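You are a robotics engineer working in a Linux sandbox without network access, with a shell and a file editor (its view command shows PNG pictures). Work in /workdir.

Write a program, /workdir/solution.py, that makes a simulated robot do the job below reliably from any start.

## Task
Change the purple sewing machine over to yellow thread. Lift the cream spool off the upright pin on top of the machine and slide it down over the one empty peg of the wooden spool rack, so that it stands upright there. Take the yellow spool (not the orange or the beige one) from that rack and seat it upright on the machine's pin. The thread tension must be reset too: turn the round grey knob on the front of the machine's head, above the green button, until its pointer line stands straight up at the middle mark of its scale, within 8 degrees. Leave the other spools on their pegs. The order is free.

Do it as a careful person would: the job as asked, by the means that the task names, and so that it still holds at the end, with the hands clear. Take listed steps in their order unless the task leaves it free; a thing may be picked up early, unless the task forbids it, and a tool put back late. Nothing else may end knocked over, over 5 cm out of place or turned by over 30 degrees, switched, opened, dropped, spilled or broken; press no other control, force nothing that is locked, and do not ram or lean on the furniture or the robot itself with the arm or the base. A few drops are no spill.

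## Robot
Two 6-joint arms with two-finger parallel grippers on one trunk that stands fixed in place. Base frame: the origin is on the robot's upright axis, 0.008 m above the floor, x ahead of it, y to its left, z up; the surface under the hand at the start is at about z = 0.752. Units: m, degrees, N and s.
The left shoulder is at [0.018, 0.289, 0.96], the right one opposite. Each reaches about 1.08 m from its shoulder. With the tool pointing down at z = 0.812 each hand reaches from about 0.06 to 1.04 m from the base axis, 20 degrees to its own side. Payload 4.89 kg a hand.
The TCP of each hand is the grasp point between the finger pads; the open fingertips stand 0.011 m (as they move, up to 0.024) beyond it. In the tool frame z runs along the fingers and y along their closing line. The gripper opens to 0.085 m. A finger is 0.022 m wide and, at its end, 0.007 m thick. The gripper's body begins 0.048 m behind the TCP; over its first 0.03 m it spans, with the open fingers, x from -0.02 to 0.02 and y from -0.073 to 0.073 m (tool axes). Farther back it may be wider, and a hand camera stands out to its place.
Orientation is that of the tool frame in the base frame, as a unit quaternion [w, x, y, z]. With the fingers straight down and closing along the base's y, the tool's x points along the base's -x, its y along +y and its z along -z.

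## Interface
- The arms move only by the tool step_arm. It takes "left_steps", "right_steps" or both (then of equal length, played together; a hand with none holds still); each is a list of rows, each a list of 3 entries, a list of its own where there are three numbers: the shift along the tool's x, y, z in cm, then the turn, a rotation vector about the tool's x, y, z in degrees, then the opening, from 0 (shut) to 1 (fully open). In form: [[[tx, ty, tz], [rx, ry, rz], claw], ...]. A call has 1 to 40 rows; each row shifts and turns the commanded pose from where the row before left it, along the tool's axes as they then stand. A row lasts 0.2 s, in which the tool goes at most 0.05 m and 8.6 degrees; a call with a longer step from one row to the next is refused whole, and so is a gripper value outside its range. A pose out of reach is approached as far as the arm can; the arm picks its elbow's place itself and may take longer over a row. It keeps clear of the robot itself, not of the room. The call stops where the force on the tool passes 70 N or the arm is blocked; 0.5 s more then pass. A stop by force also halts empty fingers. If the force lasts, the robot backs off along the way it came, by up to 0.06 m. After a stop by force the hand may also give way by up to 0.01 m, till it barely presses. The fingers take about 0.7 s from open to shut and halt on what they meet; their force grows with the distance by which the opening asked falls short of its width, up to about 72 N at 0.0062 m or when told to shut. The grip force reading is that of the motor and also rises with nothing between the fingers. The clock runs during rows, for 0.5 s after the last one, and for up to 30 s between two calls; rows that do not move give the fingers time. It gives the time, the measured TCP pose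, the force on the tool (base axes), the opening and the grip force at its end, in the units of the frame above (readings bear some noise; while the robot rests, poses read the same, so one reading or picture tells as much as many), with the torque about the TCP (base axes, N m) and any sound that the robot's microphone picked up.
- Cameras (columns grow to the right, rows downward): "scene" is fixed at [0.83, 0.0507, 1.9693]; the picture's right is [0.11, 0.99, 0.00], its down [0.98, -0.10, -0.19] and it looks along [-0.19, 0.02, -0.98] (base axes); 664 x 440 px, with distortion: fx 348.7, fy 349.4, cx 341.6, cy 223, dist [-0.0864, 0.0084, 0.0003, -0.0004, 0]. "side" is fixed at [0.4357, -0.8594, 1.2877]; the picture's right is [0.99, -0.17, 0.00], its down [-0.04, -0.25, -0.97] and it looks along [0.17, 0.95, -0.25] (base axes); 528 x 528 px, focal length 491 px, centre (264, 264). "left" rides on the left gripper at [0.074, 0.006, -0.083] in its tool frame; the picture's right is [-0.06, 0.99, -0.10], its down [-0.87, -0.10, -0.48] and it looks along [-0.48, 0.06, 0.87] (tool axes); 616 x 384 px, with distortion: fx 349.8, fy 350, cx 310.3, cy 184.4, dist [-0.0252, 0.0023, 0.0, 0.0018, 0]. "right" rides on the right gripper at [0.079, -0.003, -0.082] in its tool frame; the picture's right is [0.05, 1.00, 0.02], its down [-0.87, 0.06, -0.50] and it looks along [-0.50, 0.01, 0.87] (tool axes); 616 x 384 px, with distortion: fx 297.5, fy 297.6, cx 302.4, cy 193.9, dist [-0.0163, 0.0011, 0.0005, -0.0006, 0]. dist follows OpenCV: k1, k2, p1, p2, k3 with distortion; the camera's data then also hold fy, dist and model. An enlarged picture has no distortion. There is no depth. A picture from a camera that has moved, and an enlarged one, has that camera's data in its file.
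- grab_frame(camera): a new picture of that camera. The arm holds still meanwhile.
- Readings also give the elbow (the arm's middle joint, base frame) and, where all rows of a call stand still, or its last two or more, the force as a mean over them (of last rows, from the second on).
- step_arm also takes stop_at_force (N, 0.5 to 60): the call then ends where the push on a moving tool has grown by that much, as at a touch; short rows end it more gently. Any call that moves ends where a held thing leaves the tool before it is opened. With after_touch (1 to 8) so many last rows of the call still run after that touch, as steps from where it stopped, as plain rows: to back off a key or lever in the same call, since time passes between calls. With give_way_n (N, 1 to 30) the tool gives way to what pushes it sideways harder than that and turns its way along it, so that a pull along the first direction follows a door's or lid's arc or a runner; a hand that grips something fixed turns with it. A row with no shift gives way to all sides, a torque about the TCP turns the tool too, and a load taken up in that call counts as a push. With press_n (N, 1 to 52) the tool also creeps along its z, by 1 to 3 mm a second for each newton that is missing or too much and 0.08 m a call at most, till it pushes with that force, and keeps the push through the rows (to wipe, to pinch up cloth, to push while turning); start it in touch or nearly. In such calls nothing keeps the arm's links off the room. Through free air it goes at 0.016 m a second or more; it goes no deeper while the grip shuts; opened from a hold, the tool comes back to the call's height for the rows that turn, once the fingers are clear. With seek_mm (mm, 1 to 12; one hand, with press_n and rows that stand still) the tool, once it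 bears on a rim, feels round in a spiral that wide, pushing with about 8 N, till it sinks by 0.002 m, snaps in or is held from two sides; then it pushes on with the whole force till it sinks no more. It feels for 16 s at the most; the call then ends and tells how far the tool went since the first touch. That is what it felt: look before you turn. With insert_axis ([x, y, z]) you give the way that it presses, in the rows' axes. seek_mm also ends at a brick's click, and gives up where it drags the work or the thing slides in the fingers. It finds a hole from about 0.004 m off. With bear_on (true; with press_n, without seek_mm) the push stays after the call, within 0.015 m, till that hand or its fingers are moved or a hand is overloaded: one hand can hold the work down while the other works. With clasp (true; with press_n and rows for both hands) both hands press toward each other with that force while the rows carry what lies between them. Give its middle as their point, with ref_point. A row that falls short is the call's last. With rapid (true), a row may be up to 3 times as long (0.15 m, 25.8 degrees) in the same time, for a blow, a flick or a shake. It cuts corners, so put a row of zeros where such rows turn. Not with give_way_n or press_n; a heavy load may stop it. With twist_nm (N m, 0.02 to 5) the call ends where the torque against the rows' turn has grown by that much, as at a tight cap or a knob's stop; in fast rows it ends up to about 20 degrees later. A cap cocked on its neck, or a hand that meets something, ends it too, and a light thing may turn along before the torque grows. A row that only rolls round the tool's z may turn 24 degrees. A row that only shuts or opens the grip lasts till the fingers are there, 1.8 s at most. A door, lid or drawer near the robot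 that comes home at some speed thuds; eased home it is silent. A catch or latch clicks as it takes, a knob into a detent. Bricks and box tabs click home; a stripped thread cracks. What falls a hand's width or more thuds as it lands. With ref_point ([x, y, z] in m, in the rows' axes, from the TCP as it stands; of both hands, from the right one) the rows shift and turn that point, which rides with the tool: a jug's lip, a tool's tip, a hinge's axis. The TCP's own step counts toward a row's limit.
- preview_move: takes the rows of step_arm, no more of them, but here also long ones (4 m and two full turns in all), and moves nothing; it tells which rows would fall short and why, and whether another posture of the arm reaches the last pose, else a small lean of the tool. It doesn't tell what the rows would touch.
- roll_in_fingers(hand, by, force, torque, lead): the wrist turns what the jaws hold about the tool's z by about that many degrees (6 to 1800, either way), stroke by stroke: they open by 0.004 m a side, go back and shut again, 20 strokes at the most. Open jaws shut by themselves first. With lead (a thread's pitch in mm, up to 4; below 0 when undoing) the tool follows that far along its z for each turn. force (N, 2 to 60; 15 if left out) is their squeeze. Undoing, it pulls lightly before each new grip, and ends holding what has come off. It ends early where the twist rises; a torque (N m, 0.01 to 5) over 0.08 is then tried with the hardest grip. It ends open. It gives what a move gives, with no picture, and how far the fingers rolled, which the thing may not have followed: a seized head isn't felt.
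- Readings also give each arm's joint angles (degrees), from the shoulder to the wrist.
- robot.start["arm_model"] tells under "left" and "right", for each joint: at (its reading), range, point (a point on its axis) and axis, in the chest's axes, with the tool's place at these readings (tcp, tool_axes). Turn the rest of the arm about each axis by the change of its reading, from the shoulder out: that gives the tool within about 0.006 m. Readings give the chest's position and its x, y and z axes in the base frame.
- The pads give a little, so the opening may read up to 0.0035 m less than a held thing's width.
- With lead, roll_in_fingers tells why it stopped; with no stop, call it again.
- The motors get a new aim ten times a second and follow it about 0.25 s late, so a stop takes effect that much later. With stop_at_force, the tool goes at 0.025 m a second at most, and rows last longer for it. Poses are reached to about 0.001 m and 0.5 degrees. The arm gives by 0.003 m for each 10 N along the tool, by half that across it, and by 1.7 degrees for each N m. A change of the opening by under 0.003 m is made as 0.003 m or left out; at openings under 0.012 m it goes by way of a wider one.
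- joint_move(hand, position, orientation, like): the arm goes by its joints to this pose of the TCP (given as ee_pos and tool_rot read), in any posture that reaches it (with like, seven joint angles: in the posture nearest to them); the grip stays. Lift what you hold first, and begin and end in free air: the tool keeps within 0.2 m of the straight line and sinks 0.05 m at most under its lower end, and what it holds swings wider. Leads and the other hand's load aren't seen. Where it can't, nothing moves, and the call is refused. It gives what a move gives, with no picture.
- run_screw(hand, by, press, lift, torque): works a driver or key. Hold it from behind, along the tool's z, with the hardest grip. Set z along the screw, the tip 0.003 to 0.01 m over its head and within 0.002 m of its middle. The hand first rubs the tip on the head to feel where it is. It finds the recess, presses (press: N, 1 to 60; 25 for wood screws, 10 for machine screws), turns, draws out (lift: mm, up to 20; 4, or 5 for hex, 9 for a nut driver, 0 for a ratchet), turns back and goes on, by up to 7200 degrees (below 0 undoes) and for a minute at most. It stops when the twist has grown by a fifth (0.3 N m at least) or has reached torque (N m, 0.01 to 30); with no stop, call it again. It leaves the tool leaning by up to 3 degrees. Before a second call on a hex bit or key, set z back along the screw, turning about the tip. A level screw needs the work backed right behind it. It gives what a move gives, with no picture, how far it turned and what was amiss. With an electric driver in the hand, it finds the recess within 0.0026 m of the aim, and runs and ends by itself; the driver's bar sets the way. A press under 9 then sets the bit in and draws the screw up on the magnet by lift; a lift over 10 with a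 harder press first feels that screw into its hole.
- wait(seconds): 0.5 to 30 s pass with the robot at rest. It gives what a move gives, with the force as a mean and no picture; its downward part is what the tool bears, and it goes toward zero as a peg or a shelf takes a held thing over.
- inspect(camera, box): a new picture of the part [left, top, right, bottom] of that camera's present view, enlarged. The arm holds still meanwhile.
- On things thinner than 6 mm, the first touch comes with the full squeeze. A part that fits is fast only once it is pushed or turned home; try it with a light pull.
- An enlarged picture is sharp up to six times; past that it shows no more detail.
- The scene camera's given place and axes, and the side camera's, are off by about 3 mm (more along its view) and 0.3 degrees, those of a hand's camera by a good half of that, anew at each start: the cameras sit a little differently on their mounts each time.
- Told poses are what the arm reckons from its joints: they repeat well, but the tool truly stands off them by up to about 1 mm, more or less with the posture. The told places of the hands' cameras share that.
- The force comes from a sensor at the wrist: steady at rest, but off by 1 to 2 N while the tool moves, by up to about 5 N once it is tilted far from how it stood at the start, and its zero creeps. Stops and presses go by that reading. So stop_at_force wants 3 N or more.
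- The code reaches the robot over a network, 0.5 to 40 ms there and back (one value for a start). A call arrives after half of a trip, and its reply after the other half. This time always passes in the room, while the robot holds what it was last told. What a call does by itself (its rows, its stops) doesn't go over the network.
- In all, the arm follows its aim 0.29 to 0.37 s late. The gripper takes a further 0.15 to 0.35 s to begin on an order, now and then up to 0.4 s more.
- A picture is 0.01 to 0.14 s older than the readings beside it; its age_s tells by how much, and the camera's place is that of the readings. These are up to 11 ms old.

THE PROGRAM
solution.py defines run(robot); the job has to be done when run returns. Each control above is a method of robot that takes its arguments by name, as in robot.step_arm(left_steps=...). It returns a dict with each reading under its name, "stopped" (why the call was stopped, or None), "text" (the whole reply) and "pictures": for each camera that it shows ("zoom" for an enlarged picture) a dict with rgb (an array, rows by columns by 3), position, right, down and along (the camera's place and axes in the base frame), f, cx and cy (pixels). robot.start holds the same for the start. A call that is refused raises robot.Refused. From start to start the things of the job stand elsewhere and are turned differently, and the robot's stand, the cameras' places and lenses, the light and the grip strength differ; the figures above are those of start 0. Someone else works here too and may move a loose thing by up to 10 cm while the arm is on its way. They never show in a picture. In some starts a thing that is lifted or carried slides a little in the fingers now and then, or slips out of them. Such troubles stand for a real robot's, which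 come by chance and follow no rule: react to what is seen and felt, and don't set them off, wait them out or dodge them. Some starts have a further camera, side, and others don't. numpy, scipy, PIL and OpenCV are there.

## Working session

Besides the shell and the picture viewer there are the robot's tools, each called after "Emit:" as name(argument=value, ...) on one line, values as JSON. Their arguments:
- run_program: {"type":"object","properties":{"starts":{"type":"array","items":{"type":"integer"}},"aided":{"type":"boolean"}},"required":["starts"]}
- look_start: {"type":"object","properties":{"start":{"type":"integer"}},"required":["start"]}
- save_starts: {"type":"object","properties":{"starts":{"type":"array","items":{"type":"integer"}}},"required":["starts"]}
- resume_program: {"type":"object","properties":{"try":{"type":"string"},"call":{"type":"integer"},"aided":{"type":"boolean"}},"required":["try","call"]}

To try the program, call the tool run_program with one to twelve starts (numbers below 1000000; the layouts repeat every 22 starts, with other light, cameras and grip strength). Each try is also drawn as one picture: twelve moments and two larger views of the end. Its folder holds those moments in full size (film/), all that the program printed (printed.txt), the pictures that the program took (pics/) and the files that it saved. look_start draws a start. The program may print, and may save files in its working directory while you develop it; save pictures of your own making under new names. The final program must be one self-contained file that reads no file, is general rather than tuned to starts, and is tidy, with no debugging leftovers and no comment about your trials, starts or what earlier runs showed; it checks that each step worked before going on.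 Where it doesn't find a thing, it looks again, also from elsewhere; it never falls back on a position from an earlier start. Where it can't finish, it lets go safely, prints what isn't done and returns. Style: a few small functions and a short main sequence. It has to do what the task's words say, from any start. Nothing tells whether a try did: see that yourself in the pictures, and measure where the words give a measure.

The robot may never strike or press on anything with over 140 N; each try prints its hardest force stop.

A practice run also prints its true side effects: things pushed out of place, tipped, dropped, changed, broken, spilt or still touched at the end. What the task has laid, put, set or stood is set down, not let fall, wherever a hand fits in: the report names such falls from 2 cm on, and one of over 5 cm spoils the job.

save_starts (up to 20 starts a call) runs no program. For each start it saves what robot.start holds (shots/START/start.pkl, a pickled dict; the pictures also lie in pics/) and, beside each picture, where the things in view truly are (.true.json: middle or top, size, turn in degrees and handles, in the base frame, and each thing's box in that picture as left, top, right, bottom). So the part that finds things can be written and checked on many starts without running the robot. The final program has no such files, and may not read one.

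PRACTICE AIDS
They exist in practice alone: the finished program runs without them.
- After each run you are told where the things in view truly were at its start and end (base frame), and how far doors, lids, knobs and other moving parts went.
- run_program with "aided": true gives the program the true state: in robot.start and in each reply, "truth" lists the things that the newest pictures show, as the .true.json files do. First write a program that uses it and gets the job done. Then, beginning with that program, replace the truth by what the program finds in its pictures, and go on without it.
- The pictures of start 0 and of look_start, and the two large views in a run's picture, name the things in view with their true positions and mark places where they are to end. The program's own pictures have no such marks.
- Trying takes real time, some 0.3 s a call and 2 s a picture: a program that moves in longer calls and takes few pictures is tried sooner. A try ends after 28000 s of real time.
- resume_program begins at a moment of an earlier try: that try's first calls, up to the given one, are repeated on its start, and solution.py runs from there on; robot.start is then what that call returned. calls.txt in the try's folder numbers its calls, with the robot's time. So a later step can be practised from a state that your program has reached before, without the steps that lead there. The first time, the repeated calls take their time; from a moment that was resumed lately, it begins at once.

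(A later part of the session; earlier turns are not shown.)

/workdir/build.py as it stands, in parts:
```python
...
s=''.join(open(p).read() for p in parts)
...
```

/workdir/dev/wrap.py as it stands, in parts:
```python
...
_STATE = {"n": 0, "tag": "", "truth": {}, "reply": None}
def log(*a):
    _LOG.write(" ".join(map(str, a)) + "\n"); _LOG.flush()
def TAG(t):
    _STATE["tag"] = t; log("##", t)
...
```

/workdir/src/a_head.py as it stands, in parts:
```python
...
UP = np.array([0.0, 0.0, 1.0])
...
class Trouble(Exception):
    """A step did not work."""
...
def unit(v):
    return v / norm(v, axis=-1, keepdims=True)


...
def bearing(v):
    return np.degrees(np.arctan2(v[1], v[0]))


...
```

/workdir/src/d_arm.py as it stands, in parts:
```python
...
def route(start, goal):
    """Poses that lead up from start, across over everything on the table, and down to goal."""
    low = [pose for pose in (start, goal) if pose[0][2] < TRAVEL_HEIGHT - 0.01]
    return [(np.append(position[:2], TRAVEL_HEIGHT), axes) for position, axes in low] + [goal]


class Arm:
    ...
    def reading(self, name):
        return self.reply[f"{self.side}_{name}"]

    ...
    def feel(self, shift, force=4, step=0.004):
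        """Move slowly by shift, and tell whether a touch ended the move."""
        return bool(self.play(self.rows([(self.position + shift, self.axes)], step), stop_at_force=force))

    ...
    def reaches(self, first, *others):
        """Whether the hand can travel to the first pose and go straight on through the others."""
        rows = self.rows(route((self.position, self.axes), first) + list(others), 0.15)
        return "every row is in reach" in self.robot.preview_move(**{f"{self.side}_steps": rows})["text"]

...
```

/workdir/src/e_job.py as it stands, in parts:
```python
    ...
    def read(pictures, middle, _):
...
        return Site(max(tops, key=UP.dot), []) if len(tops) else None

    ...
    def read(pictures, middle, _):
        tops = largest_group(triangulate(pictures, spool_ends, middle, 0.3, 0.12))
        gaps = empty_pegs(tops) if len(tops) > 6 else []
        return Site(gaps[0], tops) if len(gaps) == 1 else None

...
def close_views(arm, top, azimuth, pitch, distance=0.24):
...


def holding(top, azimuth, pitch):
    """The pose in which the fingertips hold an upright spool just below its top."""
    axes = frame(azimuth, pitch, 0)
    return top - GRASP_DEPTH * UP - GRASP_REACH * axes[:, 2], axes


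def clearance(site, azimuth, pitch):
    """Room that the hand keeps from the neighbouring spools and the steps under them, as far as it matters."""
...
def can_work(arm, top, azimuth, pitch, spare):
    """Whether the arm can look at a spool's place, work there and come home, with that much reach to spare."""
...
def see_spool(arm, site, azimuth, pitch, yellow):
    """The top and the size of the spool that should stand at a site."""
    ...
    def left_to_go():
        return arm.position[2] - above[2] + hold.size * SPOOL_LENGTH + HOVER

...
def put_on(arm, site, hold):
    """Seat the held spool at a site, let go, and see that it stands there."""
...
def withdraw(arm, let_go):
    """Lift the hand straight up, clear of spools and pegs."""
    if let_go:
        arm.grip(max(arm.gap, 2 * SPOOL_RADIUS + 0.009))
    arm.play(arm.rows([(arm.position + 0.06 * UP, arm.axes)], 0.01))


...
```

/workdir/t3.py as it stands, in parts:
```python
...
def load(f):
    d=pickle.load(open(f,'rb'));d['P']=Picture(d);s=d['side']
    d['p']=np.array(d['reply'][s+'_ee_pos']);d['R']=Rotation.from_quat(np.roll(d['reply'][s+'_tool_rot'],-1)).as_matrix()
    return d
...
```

```bash
cd /workdir && cat src/d_arm.py && cat src/e_job.py
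```

```text
# Moving an arm

def route(start, goal):
    """Poses that lead up from start, across over everything on the table, and down to goal."""
    low = [pose for pose in (start, goal) if pose[0][2] < TRAVEL_HEIGHT - 0.01]
    return [(np.append(position[:2], TRAVEL_HEIGHT), axes) for position, axes in low] + [goal]


class Arm:
    """One arm, with its gripper and its camera."""

    def __init__(self, robot, side):
        self.robot, self.side, self.reply, self.gap = robot, side, robot.start, FULL_GAP
        outward = 1 if side == "left" else -1
        self.shoulder = np.array([0.03, 0.29 * outward, 0.96])
        self.home = np.array([0.52, 0.6 * outward, 1.18]), frame(0, 70, 0)
        picture = self.picture()
        self.camera_place = (picture.eye - self.position) @ self.axes
        self.camera_axes = picture.axes @ self.axes

    def reading(self, name):
        return self.reply[f"{self.side}_{name}"]

    @property
    def position(self):
        return np.array(self.reading("ee_pos"))

    @property
    def axes(self):
        return Rotation.from_quat(self.reading("tool_rot"), scalar_first=True).as_matrix()

    @property
    def loaded(self):
        return self.gap == 0 and SPOOL_RADIUS < self.reading("finger_gap") < 2.4 * SPOOL_RADIUS

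    def rows(self, poses, step):
        """Rows that lead in straight lines through the poses."""
        rows, position, axes = [], self.position, self.axes
        for goal, goal_axes in poses:
            shift, turn = goal - position, Rotation.from_matrix(axes.T @ goal_axes).as_rotvec()
            count = int(max(norm(shift), 0.25 * norm(turn)) / step) + 1
            shift, turn, position = shift / count, turn / count, goal
            for _ in range(count):
                rows.append([(100 * shift @ axes).tolist(), np.degrees(turn).tolist(), self.gap / FULL_GAP])
                axes = axes @ Rotation.from_rotvec(turn).as_matrix()
        return rows

    def play(self, rows=(), **options):
        """Play rows, let the hand settle, and tell why it stopped early, if it did."""
        rows = list(rows) + 2 * [[[0, 0, 0], [0, 0, 0], self.gap / FULL_GAP]]
        for first in range(0, len(rows), 40):
            self.reply = self.robot.step_arm(**{f"{self.side}_steps": rows[first:first + 40]}, **options)
            if self.reply["stopped"]:
                break
        return self.reply["stopped"]

    def grip(self, gap):
        """Open the fingers at once, or shut them little by little so that they do not strike."""
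        stages, self.gap = np.arange(self.gap, max(gap, 1.5 * SPOOL_RADIUS), -0.0032), gap
        self.play([[0, 0, 0], [0, 0, 0], stage / FULL_GAP] for stage in stages.tolist())

    def move(self, position, axes=None, step=0.035):
        """Move in a straight line, and make sure of arriving."""
        axes = self.axes if axes is None else axes
        stopped = self.play(self.rows([(position, axes)], step))
        if stopped or norm(self.position - position) > 0.015 or norm(self.axes - axes) > 0.15:
            raise Trouble(f"the {self.side} hand did not arrive ({stopped or 'out of reach'})")

    def feel(self, shift, force=4, step=0.004):
        """Move slowly by shift, and tell whether a touch ended the move."""
        return bool(self.play(self.rows([(self.position + shift, self.axes)], step), stop_at_force=force))

    def swing(self, position, axes, posture=None):
        """Move by the joints, into the posture nearest to the given one or to the arm's first."""
        self.reply = self.robot.joint_move(hand=self.side, position=position.tolist(),
                                           orientation=Rotation.from_matrix(axes).as_quat(scalar_first=True).tolist(),
                                           like=posture or self.robot.start[f"{self.side}_joint angles"])

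    def reaches(self, first, *others):
        """Whether the hand can travel to the first pose and go straight on through the others."""
        rows = self.rows(route((self.position, self.axes), first) + list(others), 0.15)
        return "every row is in reach" in self.robot.preview_move(**{f"{self.side}_steps": rows})["text"]

    def travel(self, *pose):
        for waypoint in route((self.position, self.axes), pose):
            self.move(*waypoint)

    def picture(self):
        return Picture(self.robot.grab_frame(camera=self.side)["pictures"][self.side])

    def viewpoints(self, target, axes, distance):
        """Three poses side by side from which the camera sees target clear of the fingers."""
        rays = np.array([[-0.24, -0.2, 1], [0, -0.28, 1], [0.24, -0.2, 1]]) @ self.camera_axes
        return [(target - axes @ (self.camera_place + distance * ray), axes) for ray in rays]

    def look(self, viewpoints):
        pictures = []
        for pose in viewpoints:
            (self.move if norm(pose[0] - self.position) < 0.2 else self.travel)(*pose)
            if not self.loaded and self.gap < FULL_GAP:
                self.grip(FULL_GAP)
            pictures.append(self.picture())
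        return pictures


# Surveying the workplace

def park(arms):
    """Bring both hands out of the way."""
    for arm in arms:
        if norm(arm.position - arm.home[0]) > 0.02:
            (arm.travel if arm.reaches(arm.home) else arm.swing)(*arm.home)


def overviews(arms, area):
    """Pictures of an area, from the fixed camera first and then from the hands."""
    park(arms)
    TAG("scene")  #D
    yield Picture(arms[0].robot.grab_frame(camera="scene")["pictures"]["scene"])
    for arm, aside in itertools.product(arms, (0.6, 0.1)):
        pose = np.array([0.25 + 0.4 * area[0], aside * arm.shoulder[1], 1.33]), frame(0, 80, 0)
        if arm.reaches(pose):
            yield arm.look([pose])[0]


def survey(arms, sight, area, pitch, read, name):
    """Sight a thing, and look at it with a hand from one place after another till read finds it."""
    for picture, turn, rise in zip(overviews(arms, area), (0, 12, -12, 25, -25), (0, 0.06, -0.05, 0.02, 0.04)):
        park(arms)
        guess = sight(picture)
        if not guess:
            continue
        middle, azimuth = guess[0] + rise * UP, guess[1]
        TAG(name.replace(" ", "").replace("'", ""))  #D
        for arm in sorted(arms, key=lambda a: (a.loaded, norm(a.shoulder - middle))):
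            viewpoints = arm.viewpoints(middle, frame(azimuth + turn, pitch, 0), 0.41)
            if arm.reaches(*viewpoints):
                found = read(arm.look(viewpoints), middle, azimuth)
                park(arms)
                log("ERR survey", name, arm.side, turn, found and found[0])  #D
                if found:
                    return found
    raise Trouble(f"{name} was not found")


def find_pin(arms):
    def read(pictures, middle, _):
        tops = triangulate(pictures, spool_ends, middle, 0.25, 0.13)
        return Site(max(tops, key=UP.dot), []) if len(tops) else None

    return survey(arms, sight_machine, MACHINE_AREA, 47, read, "the spool on the machine")


def find_empty_peg(arms):
    def read(pictures, middle, _):
        tops = largest_group(triangulate(pictures, spool_ends, middle, 0.3, 0.12))
        gaps = empty_pegs(tops) if len(tops) > 6 else []
        return Site(gaps[0], tops) if len(gaps) == 1 else None

    return survey(arms, sight_rack, RACK_AREA, 80, read, "the empty peg")


def find_yellow(arms):
    def read(pictures, middle, _):
        tops = largest_group(triangulate(pictures, spool_ends, middle, 0.3, 0.12))
        yellow = [yellowness(pictures, top) for top in tops]
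        return Site(tops[np.argmax(yellow)], np.delete(tops, np.argmax(yellow), axis=0)) if any(yellow) else None

    return survey(arms, sight_rack, RACK_AREA, 80, read, "the yellow spool")


def find_knob(arms):
    def sight_head(picture):
        machine = sight_machine(picture)
        return machine and (machine[0] + 0.2 * level(machine[1] + 90) - 0.15 * UP, machine[1])

    def read(pictures, head, azimuth):
        buttons = triangulate(pictures, green_buttons, head, 0.3, 0.13)
        return (fit_knob(pictures, buttons[0] + 0.06 * UP, azimuth, 0.03)[0], azimuth) if len(buttons) else None

    return survey(arms, sight_head, MACHINE_AREA, 42, read, "the tension knob")


# Moving a spool

def close_views(arm, top, azimuth, pitch, distance=0.24):
    return arm.viewpoints(top - 0.025 * UP, frame(azimuth, pitch + 7, 0), distance)


def holding(top, azimuth, pitch):
    """The pose in which the fingertips hold an upright spool just below its top."""
    axes = frame(azimuth, pitch, 0)
    return top - GRASP_DEPTH * UP - GRASP_REACH * axes[:, 2], axes


def clearance(site, azimuth, pitch):
    """Room that the hand keeps from the neighbouring spools and the steps under them, as far as it matters."""
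    position, axes = holding(site.top, azimuth, pitch)
    corners = position + np.vstack([HAND_CORNERS, HAND_CORNERS * [1, -1, 1]]) @ axes.T
    rooms = [max(norm(offset[:2]) - radius, offset[2] + depth) for top in site.neighbours for offset in corners - top
             for radius, depth in ((SPOOL_RADIUS, 0), (2.3 * SPOOL_RADIUS, SPOOL_LENGTH))]
    return min(rooms + [0.009])


def can_work(arm, top, azimuth, pitch, spare):
    """Whether the arm can look at a spool's place, work there and come home, with that much reach to spare."""
    outward = spare * unit(top - arm.shoulder)
    near, far = (close_views(arm, top + shift, azimuth, pitch) for shift in (-outward, outward))
    high = holding(top + 0.075 * UP + outward, azimuth, pitch)
    low = [holding(top - (0.015 + spare) * UP, azimuth + side * (4 + 100 * spare), pitch) for side in (-1, 1)]
    return arm.reaches(*near, high, *low, high, *far, *route(far[-1], arm.home))


def approach(arm, site, pitch):
    """The best azimuth from which the arm can work at a site, and the margin of room and reach that it leaves."""
    turns = sorted(range(-132, 133, 12) if len(site.neighbours) else (-10, 0, 10), key=abs)
    rooms = {azimuth: clearance(site, azimuth, pitch) for azimuth in bearing(site.top - arm.shoulder) + turns}
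    for spare, azimuth in itertools.product((0.01, 0), sorted(rooms, key=rooms.get, reverse=True)):
        if rooms[azimuth] > spare - 0.008 and can_work(arm, site.top, azimuth, pitch, spare):
            return azimuth, min(rooms[azimuth], 0.002) + spare
    raise Trouble("a peg is out of reach")


def choose_grasp(arms, source, seat):
    """An arm, an azimuth and a pitch with which to take a spool from source so that it can be put on seat."""
    nearest = sorted(arms, key=lambda arm: sum(norm(site.top - arm.shoulder) for site in (source, seat)))
    margins = {}
    for pitch, arm in itertools.product((50, 58, 43, 36), nearest):
        with contextlib.suppress(Trouble):
            azimuth, margin = approach(arm, source, pitch)
            margins[arm, azimuth, pitch] = min(margin, approach(arm, seat, pitch)[1])
    log("ERR options", [(o[0].side[0], round(o[1]), o[2], round(r * 1e3)) for o, r in margins.items()])  #D
    if not margins:
        raise Trouble("neither arm reaches both pegs")
    return max(margins, key=margins.get)


def see_spool(arm, site, azimuth, pitch, yellow):
    """The top and the size of the spool that should stand at a site."""
    for distance in (0.24, 0.22):
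        pictures = arm.look(close_views(arm, site.top, azimuth, pitch, distance))
        tops = triangulate(pictures, spool_ends, site.top, 0.022, 0.012)
        log("ERR see", (tops - site.top) * 1e3)  #D
        if len(tops) and bool(yellowness(pictures, tops[0])) == yellow:
            return tops[0], fit_size(pictures, tops[0])
    raise Trouble("the spool does not stand where it should")


def see_peg(arm, site, azimuth, pitch):
    """A point just above the bare peg that should stand at a site."""
    pictures = arm.look(close_views(arm, site.top, azimuth, pitch))
    unmoved = [len(triangulate(pair, spool_ends, top, 0.016, 0.016))
               for top in site.neighbours for pair in (pictures[:2], pictures[1:])]
    foot, clarity = fit_peg(pictures, site.top - SPOOL_LENGTH * UP)
    log("ERR peg", arm.side[0], round(azimuth), pitch, (foot - site.top)[:2] * 1e3, "q", clarity * 10, sum(unmoved))  #D
    if clarity < 0.25 or (unmoved and not any(unmoved)):
        raise Trouble("the bare peg does not show where it should")
    return foot + (SPOOL_LENGTH + HOVER) * UP


def spool_in_hand(arm, hold):
    """Lower end and axis of the spool between the fingers."""
    axis = arm.axes @ frame(0, hold.pitch, 0)[2]
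    middle = arm.position + GRASP_REACH * arm.axes[:, 2] + (GRASP_DEPTH - hold.size * SPOOL_LENGTH / 2) * axis
    nominal = middle - hold.size * SPOOL_LENGTH / 2 * axis  #D
    end, axis, clarity = fit_spool(arm.picture(), middle, axis, arm.axes[:, 1], hold.size)
    log("ERR hand", (end - nominal) @ arm.axes @ frame(0, hold.pitch, 0).T * 1e3, "tilt", np.degrees(axis @ np.cross(arm.axes[:, 1], UP)), "q", clarity * 10, "s", hold.size * 100)  #D
    if clarity < 0.3 or not arm.loaded:
        raise Trouble("no spool shows between the fingers")
    return end, axis


def lift_off(arm, top, azimuth, hold):
    """Take the spool below top and draw it straight up off its peg."""
    arm.gap = 2 * hold.size * SPOOL_RADIUS + 0.016
    arm.move(*holding(top + 0.05 * UP, azimuth, hold.pitch))
    if arm.feel(holding(top, azimuth, hold.pitch)[0] - arm.position):
        raise Trouble("the fingers met something on their way down")
    arm.grip(0)
    if arm.loaded:
        arm.move(arm.position + (hold.size * SPOOL_LENGTH + 0.012) * UP, step=0.006)
    if not arm.loaded:
        raise Trouble("the spool is not in the fingers")


def line_up(arm, hold, point):
    """Hold the spool upright, however it has slid in the fingers, with its lower end at point."""
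    end, axis = spool_in_hand(arm, hold)
    _STATE["off"] = lambda e=(end - arm.position) @ arm.axes: ((arm.position + arm.axes @ e - point) @ frame(bearing(arm.axes[:, 2]), -90, 0))[:2] * 1e3  #D
    log("ERR Tspool", (end + axis * SPOOL_LENGTH / 2 - TRUE(_STATE["names"][0])) @ frame(bearing(arm.axes[:, 2]), -90, 0) * 1e3, _STATE["truth"].get(_STATE["names"][0], {}).get("tilt"))  #D
    tilt = np.cross(axis, UP)
    for share in (1, 0.6, 0) if norm(tilt) > 0.045 else (0,):
        turn = Rotation.from_rotvec(share * tilt).as_matrix()
        pose = point + turn @ (arm.position - end), turn @ arm.axes
        if share == 0 or arm.reaches(pose):
            return arm.move(*pose)


def slide_on(arm, hold, over):
    """Lower the held spool from a point over a peg, and tell whether it is down or has left the fingers."""
    line_up(arm, hold, over)
    above = arm.position
    log("ERR above", _STATE["off"]())  #D

    def left_to_go():
        return arm.position[2] - above[2] + hold.size * SPOOL_LENGTH + HOVER

    arm.feel(-(left_to_go() + 0.014) * UP, step=0.002)
    log("ERR left", left_to_go() * 1e3, _STATE["off"]())  #D
    if arm.loaded and left_to_go() > SPOOL_LENGTH / 2:
        arm.play(press_n=6, seek_mm=5, insert_axis=(-UP @ arm.axes).tolist())
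        log("ERR seek", left_to_go() * 1e3, _STATE["off"]())  #D
    if arm.loaded and 0.005 < left_to_go() < 0.035:
        arm.feel(-(left_to_go() + 0.014) * UP, force=20, step=0.002)
        log("ERR push", left_to_go() * 1e3)  #D
    if not arm.loaded or -0.009 < left_to_go() < 0.012:
        return True
    arm.move(above + 0.008 * UP, step=0.01)
    return False


def put_on(arm, site, hold):
    """Seat the held spool at a site, let go, and see that it stands there."""
    azimuth, _ = approach(arm, site, hold.pitch)
    TAG("peg")  #D
    over = see_peg(arm, site, azimuth, hold.pitch)
    _STATE["names"] = ("yellow thread spool", "spool pin") if hold.yellow else ("cream thread spool", "free rack peg")  #D
    log("ERR Tpeg", (over - (SPOOL_LENGTH + HOVER) * UP - TRUE(_STATE["names"][1], "top")) @ frame(azimuth, -90, 0) * 1e3)  #D
    arm.move(*holding(site.top + 0.07 * UP, azimuth, hold.pitch))
    TAG("held")  #D
    if not any(slide_on(arm, hold, over + shift * level(azimuth)) for shift in (0, 0, -0.005, 0.005)):
        raise Trouble("the spool does not go down over the peg")
    withdraw(arm, let_go=True)
    TAG("check")  #D
    see_spool(arm, site, azimuth, hold.pitch, hold.yellow)


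def withdraw(arm, let_go):
    """Lift the hand straight up, clear of spools and pegs."""
    if let_go:
        arm.grip(max(arm.gap, 2 * SPOOL_RADIUS + 0.009))
    arm.play(arm.rows([(arm.position + 0.06 * UP, arm.axes)], 0.01))


def stand_on_table(arm, place, pitch):
    """Set a held spool down gently on the table below place."""
    arm.travel(np.append(place[:2], TRAVEL_HEIGHT), frame(bearing(place - arm.shoulder), pitch, 0))
    arm.feel(-0.4 * UP)
    withdraw(arm, let_go=True)


def move_spool(arms, find_source, find_seat, yellow):
    """Bring a spool to another peg, looking afresh after each mishap, and return the site that it came from."""
    arm = hold = source = seat = None
    for _ in range(4):
        try:
            park(arms)
            seat = find_seat(arms)
            if not (arm and arm.loaded):
                source = find_source(arms)
                arm, azimuth, pitch = choose_grasp(arms, source, seat)
                TAG("spool")  #D
                top, size = see_spool(arm, source, azimuth, pitch, yellow)
                hold = Hold(pitch, size, yellow)
                lift_off(arm, top, azimuth, hold)
            put_on(arm, seat, hold)
            return source
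        except (Trouble, arms[0].robot.Refused) as trouble:
            log("ERR TROUBLE", trouble)  #D
            print(f"Setback: {trouble}.")
            if arm:
                withdraw(arm, let_go=not arm.loaded)
    if arm and arm.loaded:
        stand_on_table(arm, (source.top + seat.top) / 2, hold.pitch)
    raise Trouble(f"the {'yellow spool is not on the pin' if yellow else 'cream spool is not on the rack'}")


def change_thread(arms):
    pin = move_spool(arms, find_pin, find_empty_peg, yellow=False)
    move_spool(arms, find_yellow, lambda _: pin, yellow=True)


# Setting the knob

def turn_knob(arm, face, azimuth, angle):
    """Pinch the knob from above and below, clear of the lever on its right, and turn it clockwise by angle."""
    ahead, aside = level(azimuth), np.array([0.004, 0, 0])
    first, last = (frame(azimuth, 0, 90 + share * angle) for share in (-0.5, 0.5))
    arm.gap = 2 * KNOB_RADIUS + 0.016
    arm.move(face - 0.04 * ahead + first @ aside, first)
    arm.feel(0.045 * ahead, step=0.002)
    log("ERR touch", (arm.position - face) @ ahead * 1e3)  #D
    arm.move(arm.position - 0.005 * ahead)
    arm.grip(2 * KNOB_RADIUS - 0.004)
    log("ERR pinch", (arm.position - face) @ ahead * 1e3, arm.reading("finger_gap") * 1e3)  #D
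    if -0.003 < arm.reading("finger_gap") - 2 * KNOB_RADIUS < 0.004:
        arm.play(arm.rows([(arm.position + (last - first) @ aside, last)], 0.035), twist_nm=1.0)
    arm.grip(2 * KNOB_RADIUS + 0.012)
    arm.move(arm.position - 0.04 * ahead)


def reset_tension(arms):
    """Turn the knob till its pointer is seen to stand straight up."""
    arm = arms[0]
    face, azimuth = find_knob(arms)
    above = face - 0.12 * level(azimuth) + 0.22 * UP
    arm.swing(above, frame(azimuth, 0, 90), WRIST_HIGH)
    try:
        for distance in (0.19, 0.18, 0.2, 0.17, 0.21):
            TAG("knob")  #D
            pictures = arm.look(arm.viewpoints(face, frame(azimuth + 10, 17, 90), distance))
            seen, angle, contrast = fit_knob(pictures, face, azimuth, 0.02)
            log("ERR knob", (seen - face) * 1e3, angle, "q", contrast * 100)  #D
            if contrast > 0.025:
                if abs(angle) < 3:
                    return
                turn_knob(arm, seen, azimuth, float(np.clip(-angle, -42, 42)))
        raise Trouble("the pointer was not seen to stand straight up")
    finally:
        arm.move(above - 0.22 * UP)
        arm.move(above)
        arm.swing(*arm.home)


def run(robot):
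    arms = Arm(robot, "left"), Arm(robot, "right")
    for name, step in (("changing the thread", change_thread), ("resetting the tension", reset_tension)):
        try:
            step(arms)
        except (Trouble, robot.Refused) as trouble:
            log("ERR NOT DONE", trouble)  #D
            print(f"Not done: {name}; {trouble}.")
```

```bash
cd /workdir && cat src/a_head.py && cat dev/wrap.py && cat build.py && ls runs | tail -20 && grep -n "out of reach" runs/031_start6607/log.txt | cut -c1-700 | head
```

```text
"""Change the sewing machine over to yellow thread and reset its tension knob."""
import contextlib
import itertools
from collections import namedtuple

import cv2
import numpy as np
from numpy.linalg import norm
from scipy import ndimage
from scipy.optimize import differential_evolution
from scipy.sparse.csgraph import connected_components
from scipy.spatial.transform import Rotation

UP = np.array([0.0, 0.0, 1.0])
CIRCLE = np.array([[np.cos(a), np.sin(a), 0] for a in np.radians(range(0, 360, 8))])

# Middles of the wide areas in which the cameras search.
RACK_AREA = np.array([0.45, 0.0, 0.84])
MACHINE_AREA = np.array([0.9, 0.0, 1.05])

# Usual sizes of the things, from which the fits to the pictures set out.
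SPOOL_LENGTH, SPOOL_RADIUS, PEG_RADIUS, KNOB_RADIUS = 0.055, 0.016, 0.0022, 0.016

# The hand: its opening, the corners of a finger and of the camera in tool axes, and an arm posture for level work.
FULL_GAP = 0.085
HAND_CORNERS = np.array([[11, 31, 23], [-11, 31, 23], [11, 36, -5], [18, 31, -17], [18, 42, -22], [18, 52, -24],
                         [18, 62, -50], [18, 68, -72], [90, 12, -85], [90, 12, -110]]) / 1000
WRIST_HIGH = [10, 20, 0, 100, 30, -90, -90]

TRAVEL_HEIGHT, HOVER = 1.08, 0.004
GRASP_DEPTH, GRASP_REACH = 0.015, 0.01

# A site is a peg or the pin, given by the top of a spool on it and by the tops of the spools around it.
Site = namedtuple("Site", "top neighbours")
Hold = namedtuple("Hold", "pitch size yellow")


class Trouble(Exception):
    """A step did not work."""


# Geometry

def unit(v):
    return v / norm(v, axis=-1, keepdims=True)


def level(azimuth):
    """Horizontal unit vector(s) at an azimuth in degrees."""
    a = np.radians(azimuth)
    return np.stack([np.cos(a), np.sin(a), np.zeros_like(a)], axis=-1)


def bearing(v):
    return np.degrees(np.arctan2(v[1], v[0]))


def frame(azimuth, pitch, roll):
    """Tool axes for fingers that point at an azimuth and dip by pitch; at roll 0 the camera is underneath."""
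    return Rotation.from_euler("ZYZ", [azimuth, 90 + pitch, roll], degrees=True).as_matrix()


def grid(centre, across, along, half, cell):
    """Square grid of points in a plane."""
    steps = np.arange(-round(half / cell), round(half / cell) + 1) * cell
    return centre + steps[None, :, None] * across + steps[:, None, None] * along


# Finding things in pictures

class Picture:
    """A picture with its camera."""

    def __init__(self, data):
        self.rgb = np.asarray(data["rgb"], np.float32)
        self.eye = np.array(data["position"], float)
        self.axes = np.array([data["right"], data["down"], data["along"]], float)
        self.focal = np.array([data["f"], data.get("fy", data["f"])])
        self.middle = np.array([data["cx"], data["cy"]])
        self.dist = data.get("dist", np.zeros(5))

    def project(self, points):
        x, y, z = np.moveaxis((points - self.eye) @ self.axes.T, -1, 0)
        x, y = (np.clip(v / np.maximum(z, 1e-3), -1.5, 1.5) for v in (x, y))
        k1, k2, p1, p2, k3 = self.dist
        r = x * x + y * y
        bent = [x * k + 2 * p1 * x * y + p2 * (r + 2 * x * x), y * k + 2 * p2 * x * y + p1 * (r + 2 * y * y)]
        return np.stack(bent, axis=-1) * self.focal + self.middle

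    def colours(self, points):
        """Logarithm of the colour seen at each point; NaN outside the picture."""
        uv = (self.project(points) - 0.5).astype(np.float32)
        seen = cv2.remap(self.rgb, uv.reshape(-1, uv.shape[-2], 2), None, cv2.INTER_LINEAR, borderValue=(np.nan,) * 3)
        return np.log(seen.reshape(points.shape) + 10)



import pickle, time, traceback
np.set_printoptions(precision=4, suppress=True, linewidth=200)
_LOG = open("log.txt", "w")
_STATE = {"n": 0, "tag": "", "truth": {}, "reply": None}
def log(*a):
    _LOG.write(" ".join(map(str, a)) + "\n"); _LOG.flush()
def TAG(t):
    _STATE["tag"] = t; log("##", t)
def TRUE(name, key="centre"):
    t = _STATE["truth"].get(name)
    return np.array(t[key], float) if t else np.full(3, np.nan)
def ZOOM(arm, picture, target, distance):
    if distance < 0.3 and _STATE["truth"]:
        u, v = picture.project(target); h = 0.045 * picture.focal[0] / distance
        arm.robot.inspect(camera=arm.side, box=[int(max(0, u - h)), int(max(0, v - h)), int(u + h), int(v + h)])
class _Spy:
    def __init__(s, robot):
        s._r, s.start, s.Refused = robot, robot.start, robot.Refused
        s._note(robot.start)
    def _note(s, r):
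        if r.get("truth"):
            _STATE["truth"].update({t["name"]: t for t in (r["truth"]["things"] if isinstance(r["truth"], dict) else r["truth"])})
        if "left_ee_pos" in r:
            _STATE["reply"] = {k: v for k, v in r.items() if k.startswith(("left", "right", "clock"))}
    def __getattr__(s, name):
        def call(**kw):
            try:
                r = getattr(s._r, name)(**kw)
            except s.Refused as e:
                log(name, "REFUSED", e); raise
            s._note(r)
            h = kw.get("hand") or ("left" if "left_steps" in kw else "right")
            if name == "preview_move":
                log("preview", h, len(kw[h + "_steps"]), r["text"][:400])
            elif name in ("grab_frame", "inspect"):
                for cam, p in r["pictures"].items():
                    _STATE["n"] += 1
                    f = "p%03d_%s_%s.pkl" % (_STATE["n"], _STATE["tag"], cam)
                    pickle.dump(dict(p, truth=dict(_STATE["truth"]), reply=_STATE["reply"], side=kw["camera"]), open(f, "wb"))
                    log("pic", f)
            else:
                log(name, h, {k: v for k, v in kw.items() if k in ("stop_at_force", "press_n", "seek_mm", "give_way_n", "twist_nm")}, "t", r["clock"], r[h + "_ee_pos"], "F", r[h + "_wrist_force"], "gap", r[h + "_finger_gap"], "q", r[h + "_joint angles"], r["stopped"], "|", [l for l in r["text"].splitlines() if not l.startswith(("left_","right_","chest","clock","truth"))][:2] if not r["stopped"] else "")
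            return r
        return call
_run = run
def run(robot):
    try:
        _run(_Spy(robot))
    except Exception:
        log(traceback.format_exc()); print('CRASH', traceback.format_exc()[-200:])
import sys,glob,re
parts=sorted(glob.glob('src/*.py'))
s=''.join(open(p).read() for p in parts)
if sys.argv[1]=='final':
    s=''.join(l for l in s.splitlines(True) if not l.rstrip().endswith('#D'))
else:
    for extra in sys.argv[2:]: s+=open(extra).read()
    s+=open('dev/wrap.py').read()
open('solution.py','w').write(s);compile(s,'solution.py','exec');print(len(s.splitlines()),'lines')
029_start6602
029_start6603
029_start6604
029_start6605
029_start6606
029_start8809
029_start8821
030_start6607
030_start6608
030_start6610
030_start6611
030_start6612
030_start6613
030_start6614
030_start6615
030_start6616
030_start6617
030_start6618
030_start6619
031_start6607
117:step_arm left {'press_n': 6, 'seek_mm': 5} t 87.4 [0.4751, 0.389, 0.8669] F [-0.3, -0.2, 0.0] gap 0.0304 q [-23.5, 10.7, 0.0, 159.5, 207.9, 75.7, -18.1] None | ["left hand out of reach, approached as far as the arm can: row 1, 2 (row 1: the arm would meet the robot's body; short by 0.0 m and 0.0 degrees)", "left joints allow a turn about the tool's z of: [150.0, 0.0]"]
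127:step_arm left {'press_n': 6, 'seek_mm': 5} t 113.0 [0.4753, 0.3888, 0.8744] F [-0.7, -0.3, -0.3] gap 0.0304 q [-23.5, 7.9, 0.0, 159.2, 204.7, 75.7, -18.1] None | ["left hand out of reach, approached as far as the arm can: row 1, 2 (row 1: the arm would meet the robot's body; short by 0.0 m and 0.0 degrees)", "left joints allow a turn about the tool's z of: [150.0, 0.0]"]
133:step_arm left {} t 116.9 [0.4718, 0.3891, 0.8925] F [-0.1, 0.1, 0.2] gap 0.0304 q [-23.9, 0.9, 0.0, 158.9, 197.5, 75.4, -18.4] None | ["left hand out of reach, approached as far as the arm can: row 1 (row 1: the arm would meet the robot's body; short by 0.004 m and 0.0 degrees)", "left joints allow a turn about the tool's z of: [150.0, -190.0]"]
137:step_arm left {'press_n': 6, 'seek_mm': 5} t 138.0 [0.4717, 0.3893, 0.8897] F [-0.5, -0.1, -0.3] gap 0.03 q [-23.9, 1.8, 0.0, 159.1, 198.5, 75.4, -18.4] None | ["left hand out of reach, approached as far as the arm can: row 1, 2 (row 1: the arm would meet the robot's body; short by 0.0 m and 0.0 degrees)", "left joints allow a turn about the tool's z of: [150.0, 0.0]"]
```

```bash
cd /workdir && sed -n 95,150p runs/031_start6607/log.txt | cut -c1-420; grep -n "ERR options" runs/031_start6607/log.txt
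```

```text
step_arm left {} t 48.6 [0.9524, 0.0895, 1.0626] F [0.4, 0.2, 0.5] gap 0.0304 q [12.1, 49.2, 0.0, 48.7, 137.8, 89.6, -0.1] None | ["left joints allow a turn about the tool's z of: [170.0, -170.0]"]
step_arm left {} t 52.1 [0.9528, 0.0897, 1.1298] F [-1.0, -0.4, -0.5] gap 0.0304 q [12.1, 48.5, 0.0, 40.0, 128.5, 89.6, -0.1] None | ["left joints allow a turn about the tool's z of: [170.0, -170.0]"]
preview left 19 every row is in reach
## peg
step_arm left {} t 57.0 [0.4156, 0.4477, 1.081] F [-0.1, -0.1, -0.3] gap 0.0304 q [-43.4, -45.0, 0.0, 137.8, 118.1, 68.1, -38.2] None | ["left joints allow a turn about the tool's z of: [130.0, -210.0]"]
step_arm left {} t 58.8 [0.415, 0.4495, 0.9423] F [-0.8, -0.3, 0.3] gap 0.0304 q [-43.4, -34.7, 0.0, 156.6, 147.5, 68.6, -37.9] None | ["left joints allow a turn about the tool's z of: [130.0, -210.0]"]
pic p014_peg_left.pkl
step_arm left {} t 60.3 [0.4202, 0.3908, 0.9574] F [-0.6, 0.0, 0.2] gap 0.0304 q [-28.4, -33.6, 0.0, 154.7, 150.7, 74.9, -24.1] None | ["left joints allow a turn about the tool's z of: [150.0, -200.0]"]
pic p015_peg_left.pkl
step_arm left {} t 61.8 [0.4075, 0.3336, 0.9382] F [-0.6, 0.1, 0.1] gap 0.0304 q [-13.2, -27.6, 0.0, 157.3, 162.4, 83.0, -11.0] None | ["left joints allow a turn about the tool's z of: [160.0, -180.0]"]
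pic p016_peg_left.pkl
ERR peg l 0 50 [-2.1961 -0.2082] q 5.353440046310425 10
ERR Tpeg [nan nan nan]
step_arm left {} t 63.7 [0.477, 0.3899, 0.8979] F [-1.0, -0.1, -0.1] gap 0.0304 q [-23.5, -0.2, 0.0, 157.8, 195.3, 75.7, -18.1] None | ["left joints allow a turn about the tool's z of: [150.0, -190.0]"]
## held
pic p017_held_left.pkl
ERR hand [ 0.6182 -0.0594 -1.7091] tilt 1.1181990112526274 q 5.523010159030926 s 100.0
ERR Tspool [nan nan nan] None
step_arm left {} t 66.3 [0.4748, 0.389, 0.8895] F [-0.9, -0.3, -0.2] gap 0.0304 q [-23.5, 2.3, 0.0, 158.6, 198.6, 75.7, -18.1] None | ["left joints allow a turn about the tool's z of: [150.0, -190.0]"]
ERR above [ 0.1268 -0.0031]
step_arm left {'stop_at_force': 4} t 74.8 [0.4749, 0.3891, 0.8774] F [-0.8, 0.3, -0.2] gap 0.0304 q [-23.5, 6.8, 0.0, 159.1, 203.6, 75.7, -18.1] None | ["left joints allow a turn about the tool's z of: [150.0, -190.0]"]
ERR left 46.9 [0.2281 0.0956]
step_arm left {'press_n': 6, 'seek_mm': 5} t 87.4 [0.4751, 0.389, 0.8669] F [-0.3, -0.2, 0.0] gap 0.0304 q [-23.5, 10.7, 0.0, 159.5, 207.9, 75.7, -18.1] None | ["left hand out of reach, approached as far as the arm can: row 1, 2 (row 1: the arm would meet the robot's body; short by 0.0 m and 0.0 degrees)", "left joints allow a turn about the tool's z of: [150.0, 0.0]"]
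ERR seek 36.40000000000004 [ 0.4268 -0.007 ]
step_arm left {} t 89.2 [0.4741, 0.3888, 0.8977] F [-0.7, -0.2, -0.5] gap 0.0304 q [-23.6, -0.5, 0.0, 158.2, 195.4, 75.6, -18.2] None | ["left joints allow a turn about the tool's z of: [150.0, -190.0]"]
pic p018_held_left.pkl
ERR hand [ 0.1747  0.1922 -1.6352] tilt 1.5280607612969281 q 5.45728661666881 s 100.0
ERR Tspool [nan nan nan] None
step_arm left {} t 91.9 [0.4751, 0.389, 0.8889] F [-0.7, -0.5, 0.6] gap 0.0304 q [-23.5, 2.6, 0.0, 158.5, 198.9, 75.7, -18.1] None | ["left joints allow a turn about the tool's z of: [150.0, -190.0]"]
ERR above [-0.0157  0.246 ]
step_arm left {'stop_at_force': 4} t 100.4 [0.4752, 0.3889, 0.8744] F [-0.7, -0.8, -0.2] gap 0.0304 q [-23.5, 7.9, 0.0, 159.2, 204.7, 75.7, -18.1] None | ["left joints allow a turn about the tool's z of: [150.0, 0.0]"]
ERR left 44.49999999999993 [0.083  0.1447]
step_arm left {'press_n': 6, 'seek_mm': 5} t 113.0 [0.4753, 0.3888, 0.8744] F [-0.7, -0.3, -0.3] gap 0.0304 q [-23.5, 7.9, 0.0, 159.2, 204.7, 75.7, -18.1] None | ["left hand out of reach, approached as far as the arm can: row 1, 2 (row 1: the arm would meet the robot's body; short by 0.0 m and 0.0 degrees)", "left joints allow a turn about the tool's z of: [150.0, 0.0]"]
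ERR seek 44.49999999999993 [0.1817 0.0434]
step_arm left {} t 114.7 [0.4747, 0.3888, 0.8977] F [-0.6, -0.2, -0.5] gap 0.0304 q [-23.5, -0.3, 0.0, 158.1, 195.5, 75.7, -18.1] None | ["left joints allow a turn about the tool's z of: [150.0, -190.0]"]
pic p019_held_left.pkl
ERR hand [ 0.6392 -0.2337 -1.6457] tilt 1.5587949482884482 q 5.42067472948201 s 100.0
ERR Tspool [nan nan nan] None
step_arm left {} t 116.9 [0.4718, 0.3891, 0.8925] F [-0.1, 0.1, 0.2] gap 0.0304 q [-23.9, 0.9, 0.0, 158.9, 197.5, 75.4, -18.4] None | ["left hand out of reach, approached as far as the arm can: row 1 (row 1: the arm would meet the robot's body; short by 0.004 m and 0.0 degrees)", "left joints allow a turn about the tool's z of: [150.0, -190.0]"]
ERR above [2.2424 0.0169]
step_arm left {'stop_at_force': 4} t 125.3 [0.4717, 0.3893, 0.8897] F [-0.5, -0.2, 0.0] gap 0.03 q [-23.9, 1.8, 0.0, 159.1, 198.5, 75.4, -18.4] None | ["left joints allow a turn about the tool's z of: [150.0, 0.0]"]
ERR left 56.20000000000008 [2.0529 0.2196]
step_arm left {'press_n': 6, 'seek_mm': 5} t 138.0 [0.4717, 0.3893, 0.8897] F [-0.5, -0.1, -0.3] gap 0.03 q [-23.9, 1.8, 0.0, 159.1, 198.5, 75.4, -18.4] None | ["left hand out of reach, approached as far as the arm can: row 1, 2 (row 1: the arm would meet the robot's body; short by 0.0 m and 0.0 degrees)", "left joints allow a turn about the tool's z of: [150.0, 0.0]"]
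ERR seek 56.20000000000008 [2.0529 0.2196]
step_arm left {} t 139.4 [0.472, 0.3892, 0.9003] F [-1.1, 0.1, -0.5] gap 0.03 q [-23.9, -1.8, 0.0, 158.5, 194.3, 75.4, -18.4] None | ["left joints allow a turn about the tool's z of: [150.0, -190.0]"]
pic p020_held_left.pkl
ERR hand [ 0.3316 -0.2524 -1.7902] tilt 1.7502344207336324 q 5.417793527532755 s 100.0
ERR Tspool [nan nan nan] None
step_arm left {} t 142.1 [0.48, 0.389, 0.8886] F [-1.1, -0.2, -0.1] gap 0.03 q [-23.0, 3.5, 0.0, 157.8, 199.1, 76.0, -17.7] None | ["left joints allow a turn about the tool's z of: [150.0, -190.0]"]
ERR above [ 0.0395 -0.1306]
step_arm left {'stop_at_force': 4} t 145.2 [0.4797, 0.389, 0.8678] F [-0.8, -0.3, 0.6] gap 0.03 q [-23.1, 10.8, 0.0, 158.7, 207.2, 75.9, -17.7] stopped in row 13 (left hand): the force on the tool changed by as much as was asked; the commanded pose now lies on the row's line, as far along as the tool got | 
ERR left 38.20000000000007 [-0.2604 -0.1258]
step_arm left {'press_n': 6, 'seek_mm': 5} t 155.5 [0.477, 0.3899, 0.8278] F [-0.5, -0.3, 1.1] gap 0.03 q [-23.6, 25.1, 0.0, 159.5, 221.8, 75.5, -18.3] stopped in row 2 (left hand): it sank and bears again, or is held from two sides; the commanded pose is now the measured one | 
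ERR seek -1.7999999999999647 [-3.2677  0.5178]
step_arm left {} t 156.9 [0.4769, 0.3899, 0.8278] F [-0.7, -0.3, 0.2] gap 0.041 q [-23.6, 25.1, 0.0, 159.5, 221.8, 75.5, -18.3] None | ["left joints allow a turn about the tool's z of: [150.0, -190.0]"]
step_arm left {} t 159.2 [0.477, 0.3896, 0.8878] F [-0.7, 0.0, -0.3] gap 0.041 q [-23.6, 2.7, 0.0, 158.1, 198.1, 75.5, -18.3] None | ["left joints allow a turn about the tool's z of: [150.0, -190.0]"]
84:ERR options [('l', -12, 50, 12), ('l', -12, 43, 12), ('r', 22, 43, 2), ('l', -12, 36, 12), ('r', 22, 36, 12)]
210:ERR options [('l', -3, 50, 12), ('l', -3, 43, 12), ('r', 46, 43, 2), ('l', -3, 36, 12), ('r', 46, 36, 12)]
```

```bash
cd /workdir && cat dev/e7.py; python - <<'E'
import pickle,glob
f=sorted(glob.glob('shots/*/start.pkl'))[0]
d=pickle.load(open(f,'rb'))
import pprint; pprint.pprint(d['arm_model']['left'],width=200)
E
```

```text
def run(robot):
    arms = Arm(robot, "left"), Arm(robot, "right")
    for a in arms: a.park()
    def code(arm, top, az, pitch):
        site = Site(np.array(top), [])
        w = arm.reaches(*[holding(site.top + h * UP, az, pitch) for h in (0.075, -0.015)])
        if not w: return "."
        for c, extra in (("A", 7), ("B", 15)):
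            if arm.reaches(*close_views(arm, site, az, pitch + extra)): return c
        return "w"
    for x in (0.30, 0.33, 0.36):
        for y in (0.27, 0.33, 0.39, 0.45):
            log("ERR", int(x * 100), int(y * 100), "L", *["".join(code(arms[0], [x, y, 0.83], az, pitch) for az in range(-120, 121, 15)) for pitch in (50, 58)],
                "R", *["".join(code(arms[1], [x, y, 0.83], az, pitch) for az in range(-15, 121, 15)) for pitch in (50, 58)])
{'at': [17.97, -15.39, 0.0, 78.48, 63.18, 90.11, 17.92],
 'axis': [[0.0, 0.0, -1.0], [0.3085, 0.9512, 0.0], [0.0, 0.0, 0.0], [0.3085, 0.9512, 0.0], [-0.3085, -0.9512, 0.0], [0.9512, -0.3085, 0.0016], [-0.0021, -0.0013, 1.0]],
 'point': [[0.06, 0.42, 0.0], [0.0174, 0.2887, 0.0], [0.0174, 0.2887, 0.0], [-0.0495, 0.4481, 0.4098], [0.283, 0.3403, 0.5872], [0.2439, 0.2195, 0.5872], [0.3392, 0.1888, 0.4873]],
 'range': [[-170.0, 170.0], [-95.0, 112.0], [0.0, 0.0], [2.0, 164.0], [-66.0, 273.0], [-170.0, 170.0], [-175.0, 175.0]],
 'slides': [False, False, False, False, False, False, False],
 'tcp': [0.3395, 0.189, 0.3453],
 'tool_axes': [[-1.0, 0.0008, -0.0021], [0.0008, 1.0, 0.0013], [0.0021, 0.0013, -1.0]]}
```

```bash
cd /workdir && cp -r src src_030 && python - <<'E'
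p='src/e_job.py'; s=open(p).read()
def rep(a,b):
    global s
    assert s.count(a)==1,(s.count(a),a); s=s.replace(a,b)
rep(s[s.index('def can_work'):s.index('def see_spool')], '''def can_work(arm, top, azimuth, pitch, spare):
    """Whether the arm can look at a spool's place, work there and come home, with that much reach to spare."""
    poses = []
    for outward in (-1.5 * spare, spare):
        place = top + outward * unit(top - arm.shoulder)
        high = holding(place + 0.075 * UP, azimuth, pitch)
        low = [holding(place - (0.015 + spare) * UP, azimuth + turn, pitch) for turn in (-4, 4)]
        poses += [*close_views(arm, place, azimuth, pitch), high, *low, high]
    return arm.reaches(*poses, *route(poses[-1], arm.home))


def approach(arm, site, pitch, rank):
    """The best azimuth (or one of lower rank) for the arm to work at a site, and its margin of room and reach."""
    turns = sorted(range(-132, 133, 12) if len(site.neighbours) else (-10, 0, 10), key=abs)
    rooms = {azimuth: clearance(site, azimuth, pitch) for azimuth in bearing(site.top - arm.shoulder) + turns}
    workable = ((azimuth, min(rooms[azimuth], 0.002) + spare)
                for spare in (0.01, 0) for azimuth in sorted(rooms, key=rooms.get, reverse=True)
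                if rooms[azimuth] > spare - 0.008 and can_work(arm, site.top, azimuth, pitch, spare))
    best = list(itertools.islice(workable, rank + 1))
    if not best:
        raise Trouble("a peg is out of reach")
    return best[-1]


def choose_grasp(arms, source, seat, rank):
    """An arm, an azimuth and a pitch with which to take a spool from source so that it can be put on seat."""
    nearest = sorted(arms, key=lambda arm: sum(norm(site.top - arm.shoulder) for site in (source, seat)))
    margins = {}
    for pitch, arm in itertools.product((50, 58, 43, 36), nearest):
        with contextlib.suppress(Trouble):
            azimuth, margin = approach(arm, source, pitch, rank)
            margins[arm, azimuth, pitch] = min(margin, approach(arm, seat, pitch, rank)[1])
    log("ERR options", [(o[0].side[0], round(o[1]), o[2], round(r * 1e3)) for o, r in margins.items()])  #D
    if not margins:
        raise Trouble("neither arm reaches both pegs")
    return max(margins, key=margins.get)


''')
rep('''    arm.feel(-(left_to_go() + 0.014) * UP, step=0.002)
    log("ERR left", left_to_go() * 1e3, _STATE["off"]())  #D
''','''    touched = arm.feel(-(left_to_go() + 0.014) * UP, step=0.002)
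    log("ERR left", left_to_go() * 1e3, _STATE["off"](), touched, arm.reading("joint angles")[3])  #D
    if not touched and left_to_go() > 0.012:
        raise Trouble("the arm does not reach down to the foot of the peg")
''')
rep(s[s.index('def put_on'):s.index('    TAG("peg")')], '''def put_on(arm, site, azimuth, hold):
    """Seat the held spool at a site and let go."""
''')
rep('''    withdraw(arm, let_go=True)
    TAG("check")  #D
    see_spool(arm, site, azimuth, hold.pitch, hold.yellow)
''','''    withdraw(arm, let_go=True)


def check_seated(arm, site, hold):
    """See, from one side or another, that the spool stands at its new site."""
    TAG("check")  #D
    for rank in range(3):
        with contextlib.suppress(Trouble):
            return see_spool(arm, site, approach(arm, site, hold.pitch, rank)[0], hold.pitch, hold.yellow)
    raise Trouble("the spool does not stand on its new peg")
''')
rep('    for _ in range(4):\n        try:','    for attempt in range(4):\n        try:')
rep('choose_grasp(arms, source, seat)\n','choose_grasp(arms, source, seat, attempt)\n')
rep('''            put_on(arm, seat, hold)
''','''            put_on(arm, seat, approach(arm, seat, hold.pitch, attempt)[0], hold)
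            check_seated(arm, seat, hold)
''')
open(p,'w').write(s)
E
python build.py dev; awk 'length>120' src/e_job.py | grep -v '#D'; grep -h "^preview" runs/029_*/log.txt runs/022_*/log.txt | awk '{print $3}' | sort -n | uniq -c | tail -5
```

```text
809 lines
     15 23
     37 24
     61 25
    102 26
     18 27
```

```bash
cd /workdir && python - <<'E'
p='src/d_arm.py'; s=open(p).read()
a='''        return "every row is in reach" in self.robot.preview_move(**{f"{self.side}_steps": rows})["text"]
'''
b='''        try:
            return "every row is in reach" in self.robot.preview_move(**{f"{self.side}_steps": rows})["text"]
        except self.robot.Refused:
            return False
'''
assert a in s; open(p,'w').write(s.replace(a,b))
E
python build.py dev; grep -l "preview_move REFUSED" runs/0[23]*/log.txt | head
```

```text
812 lines
```

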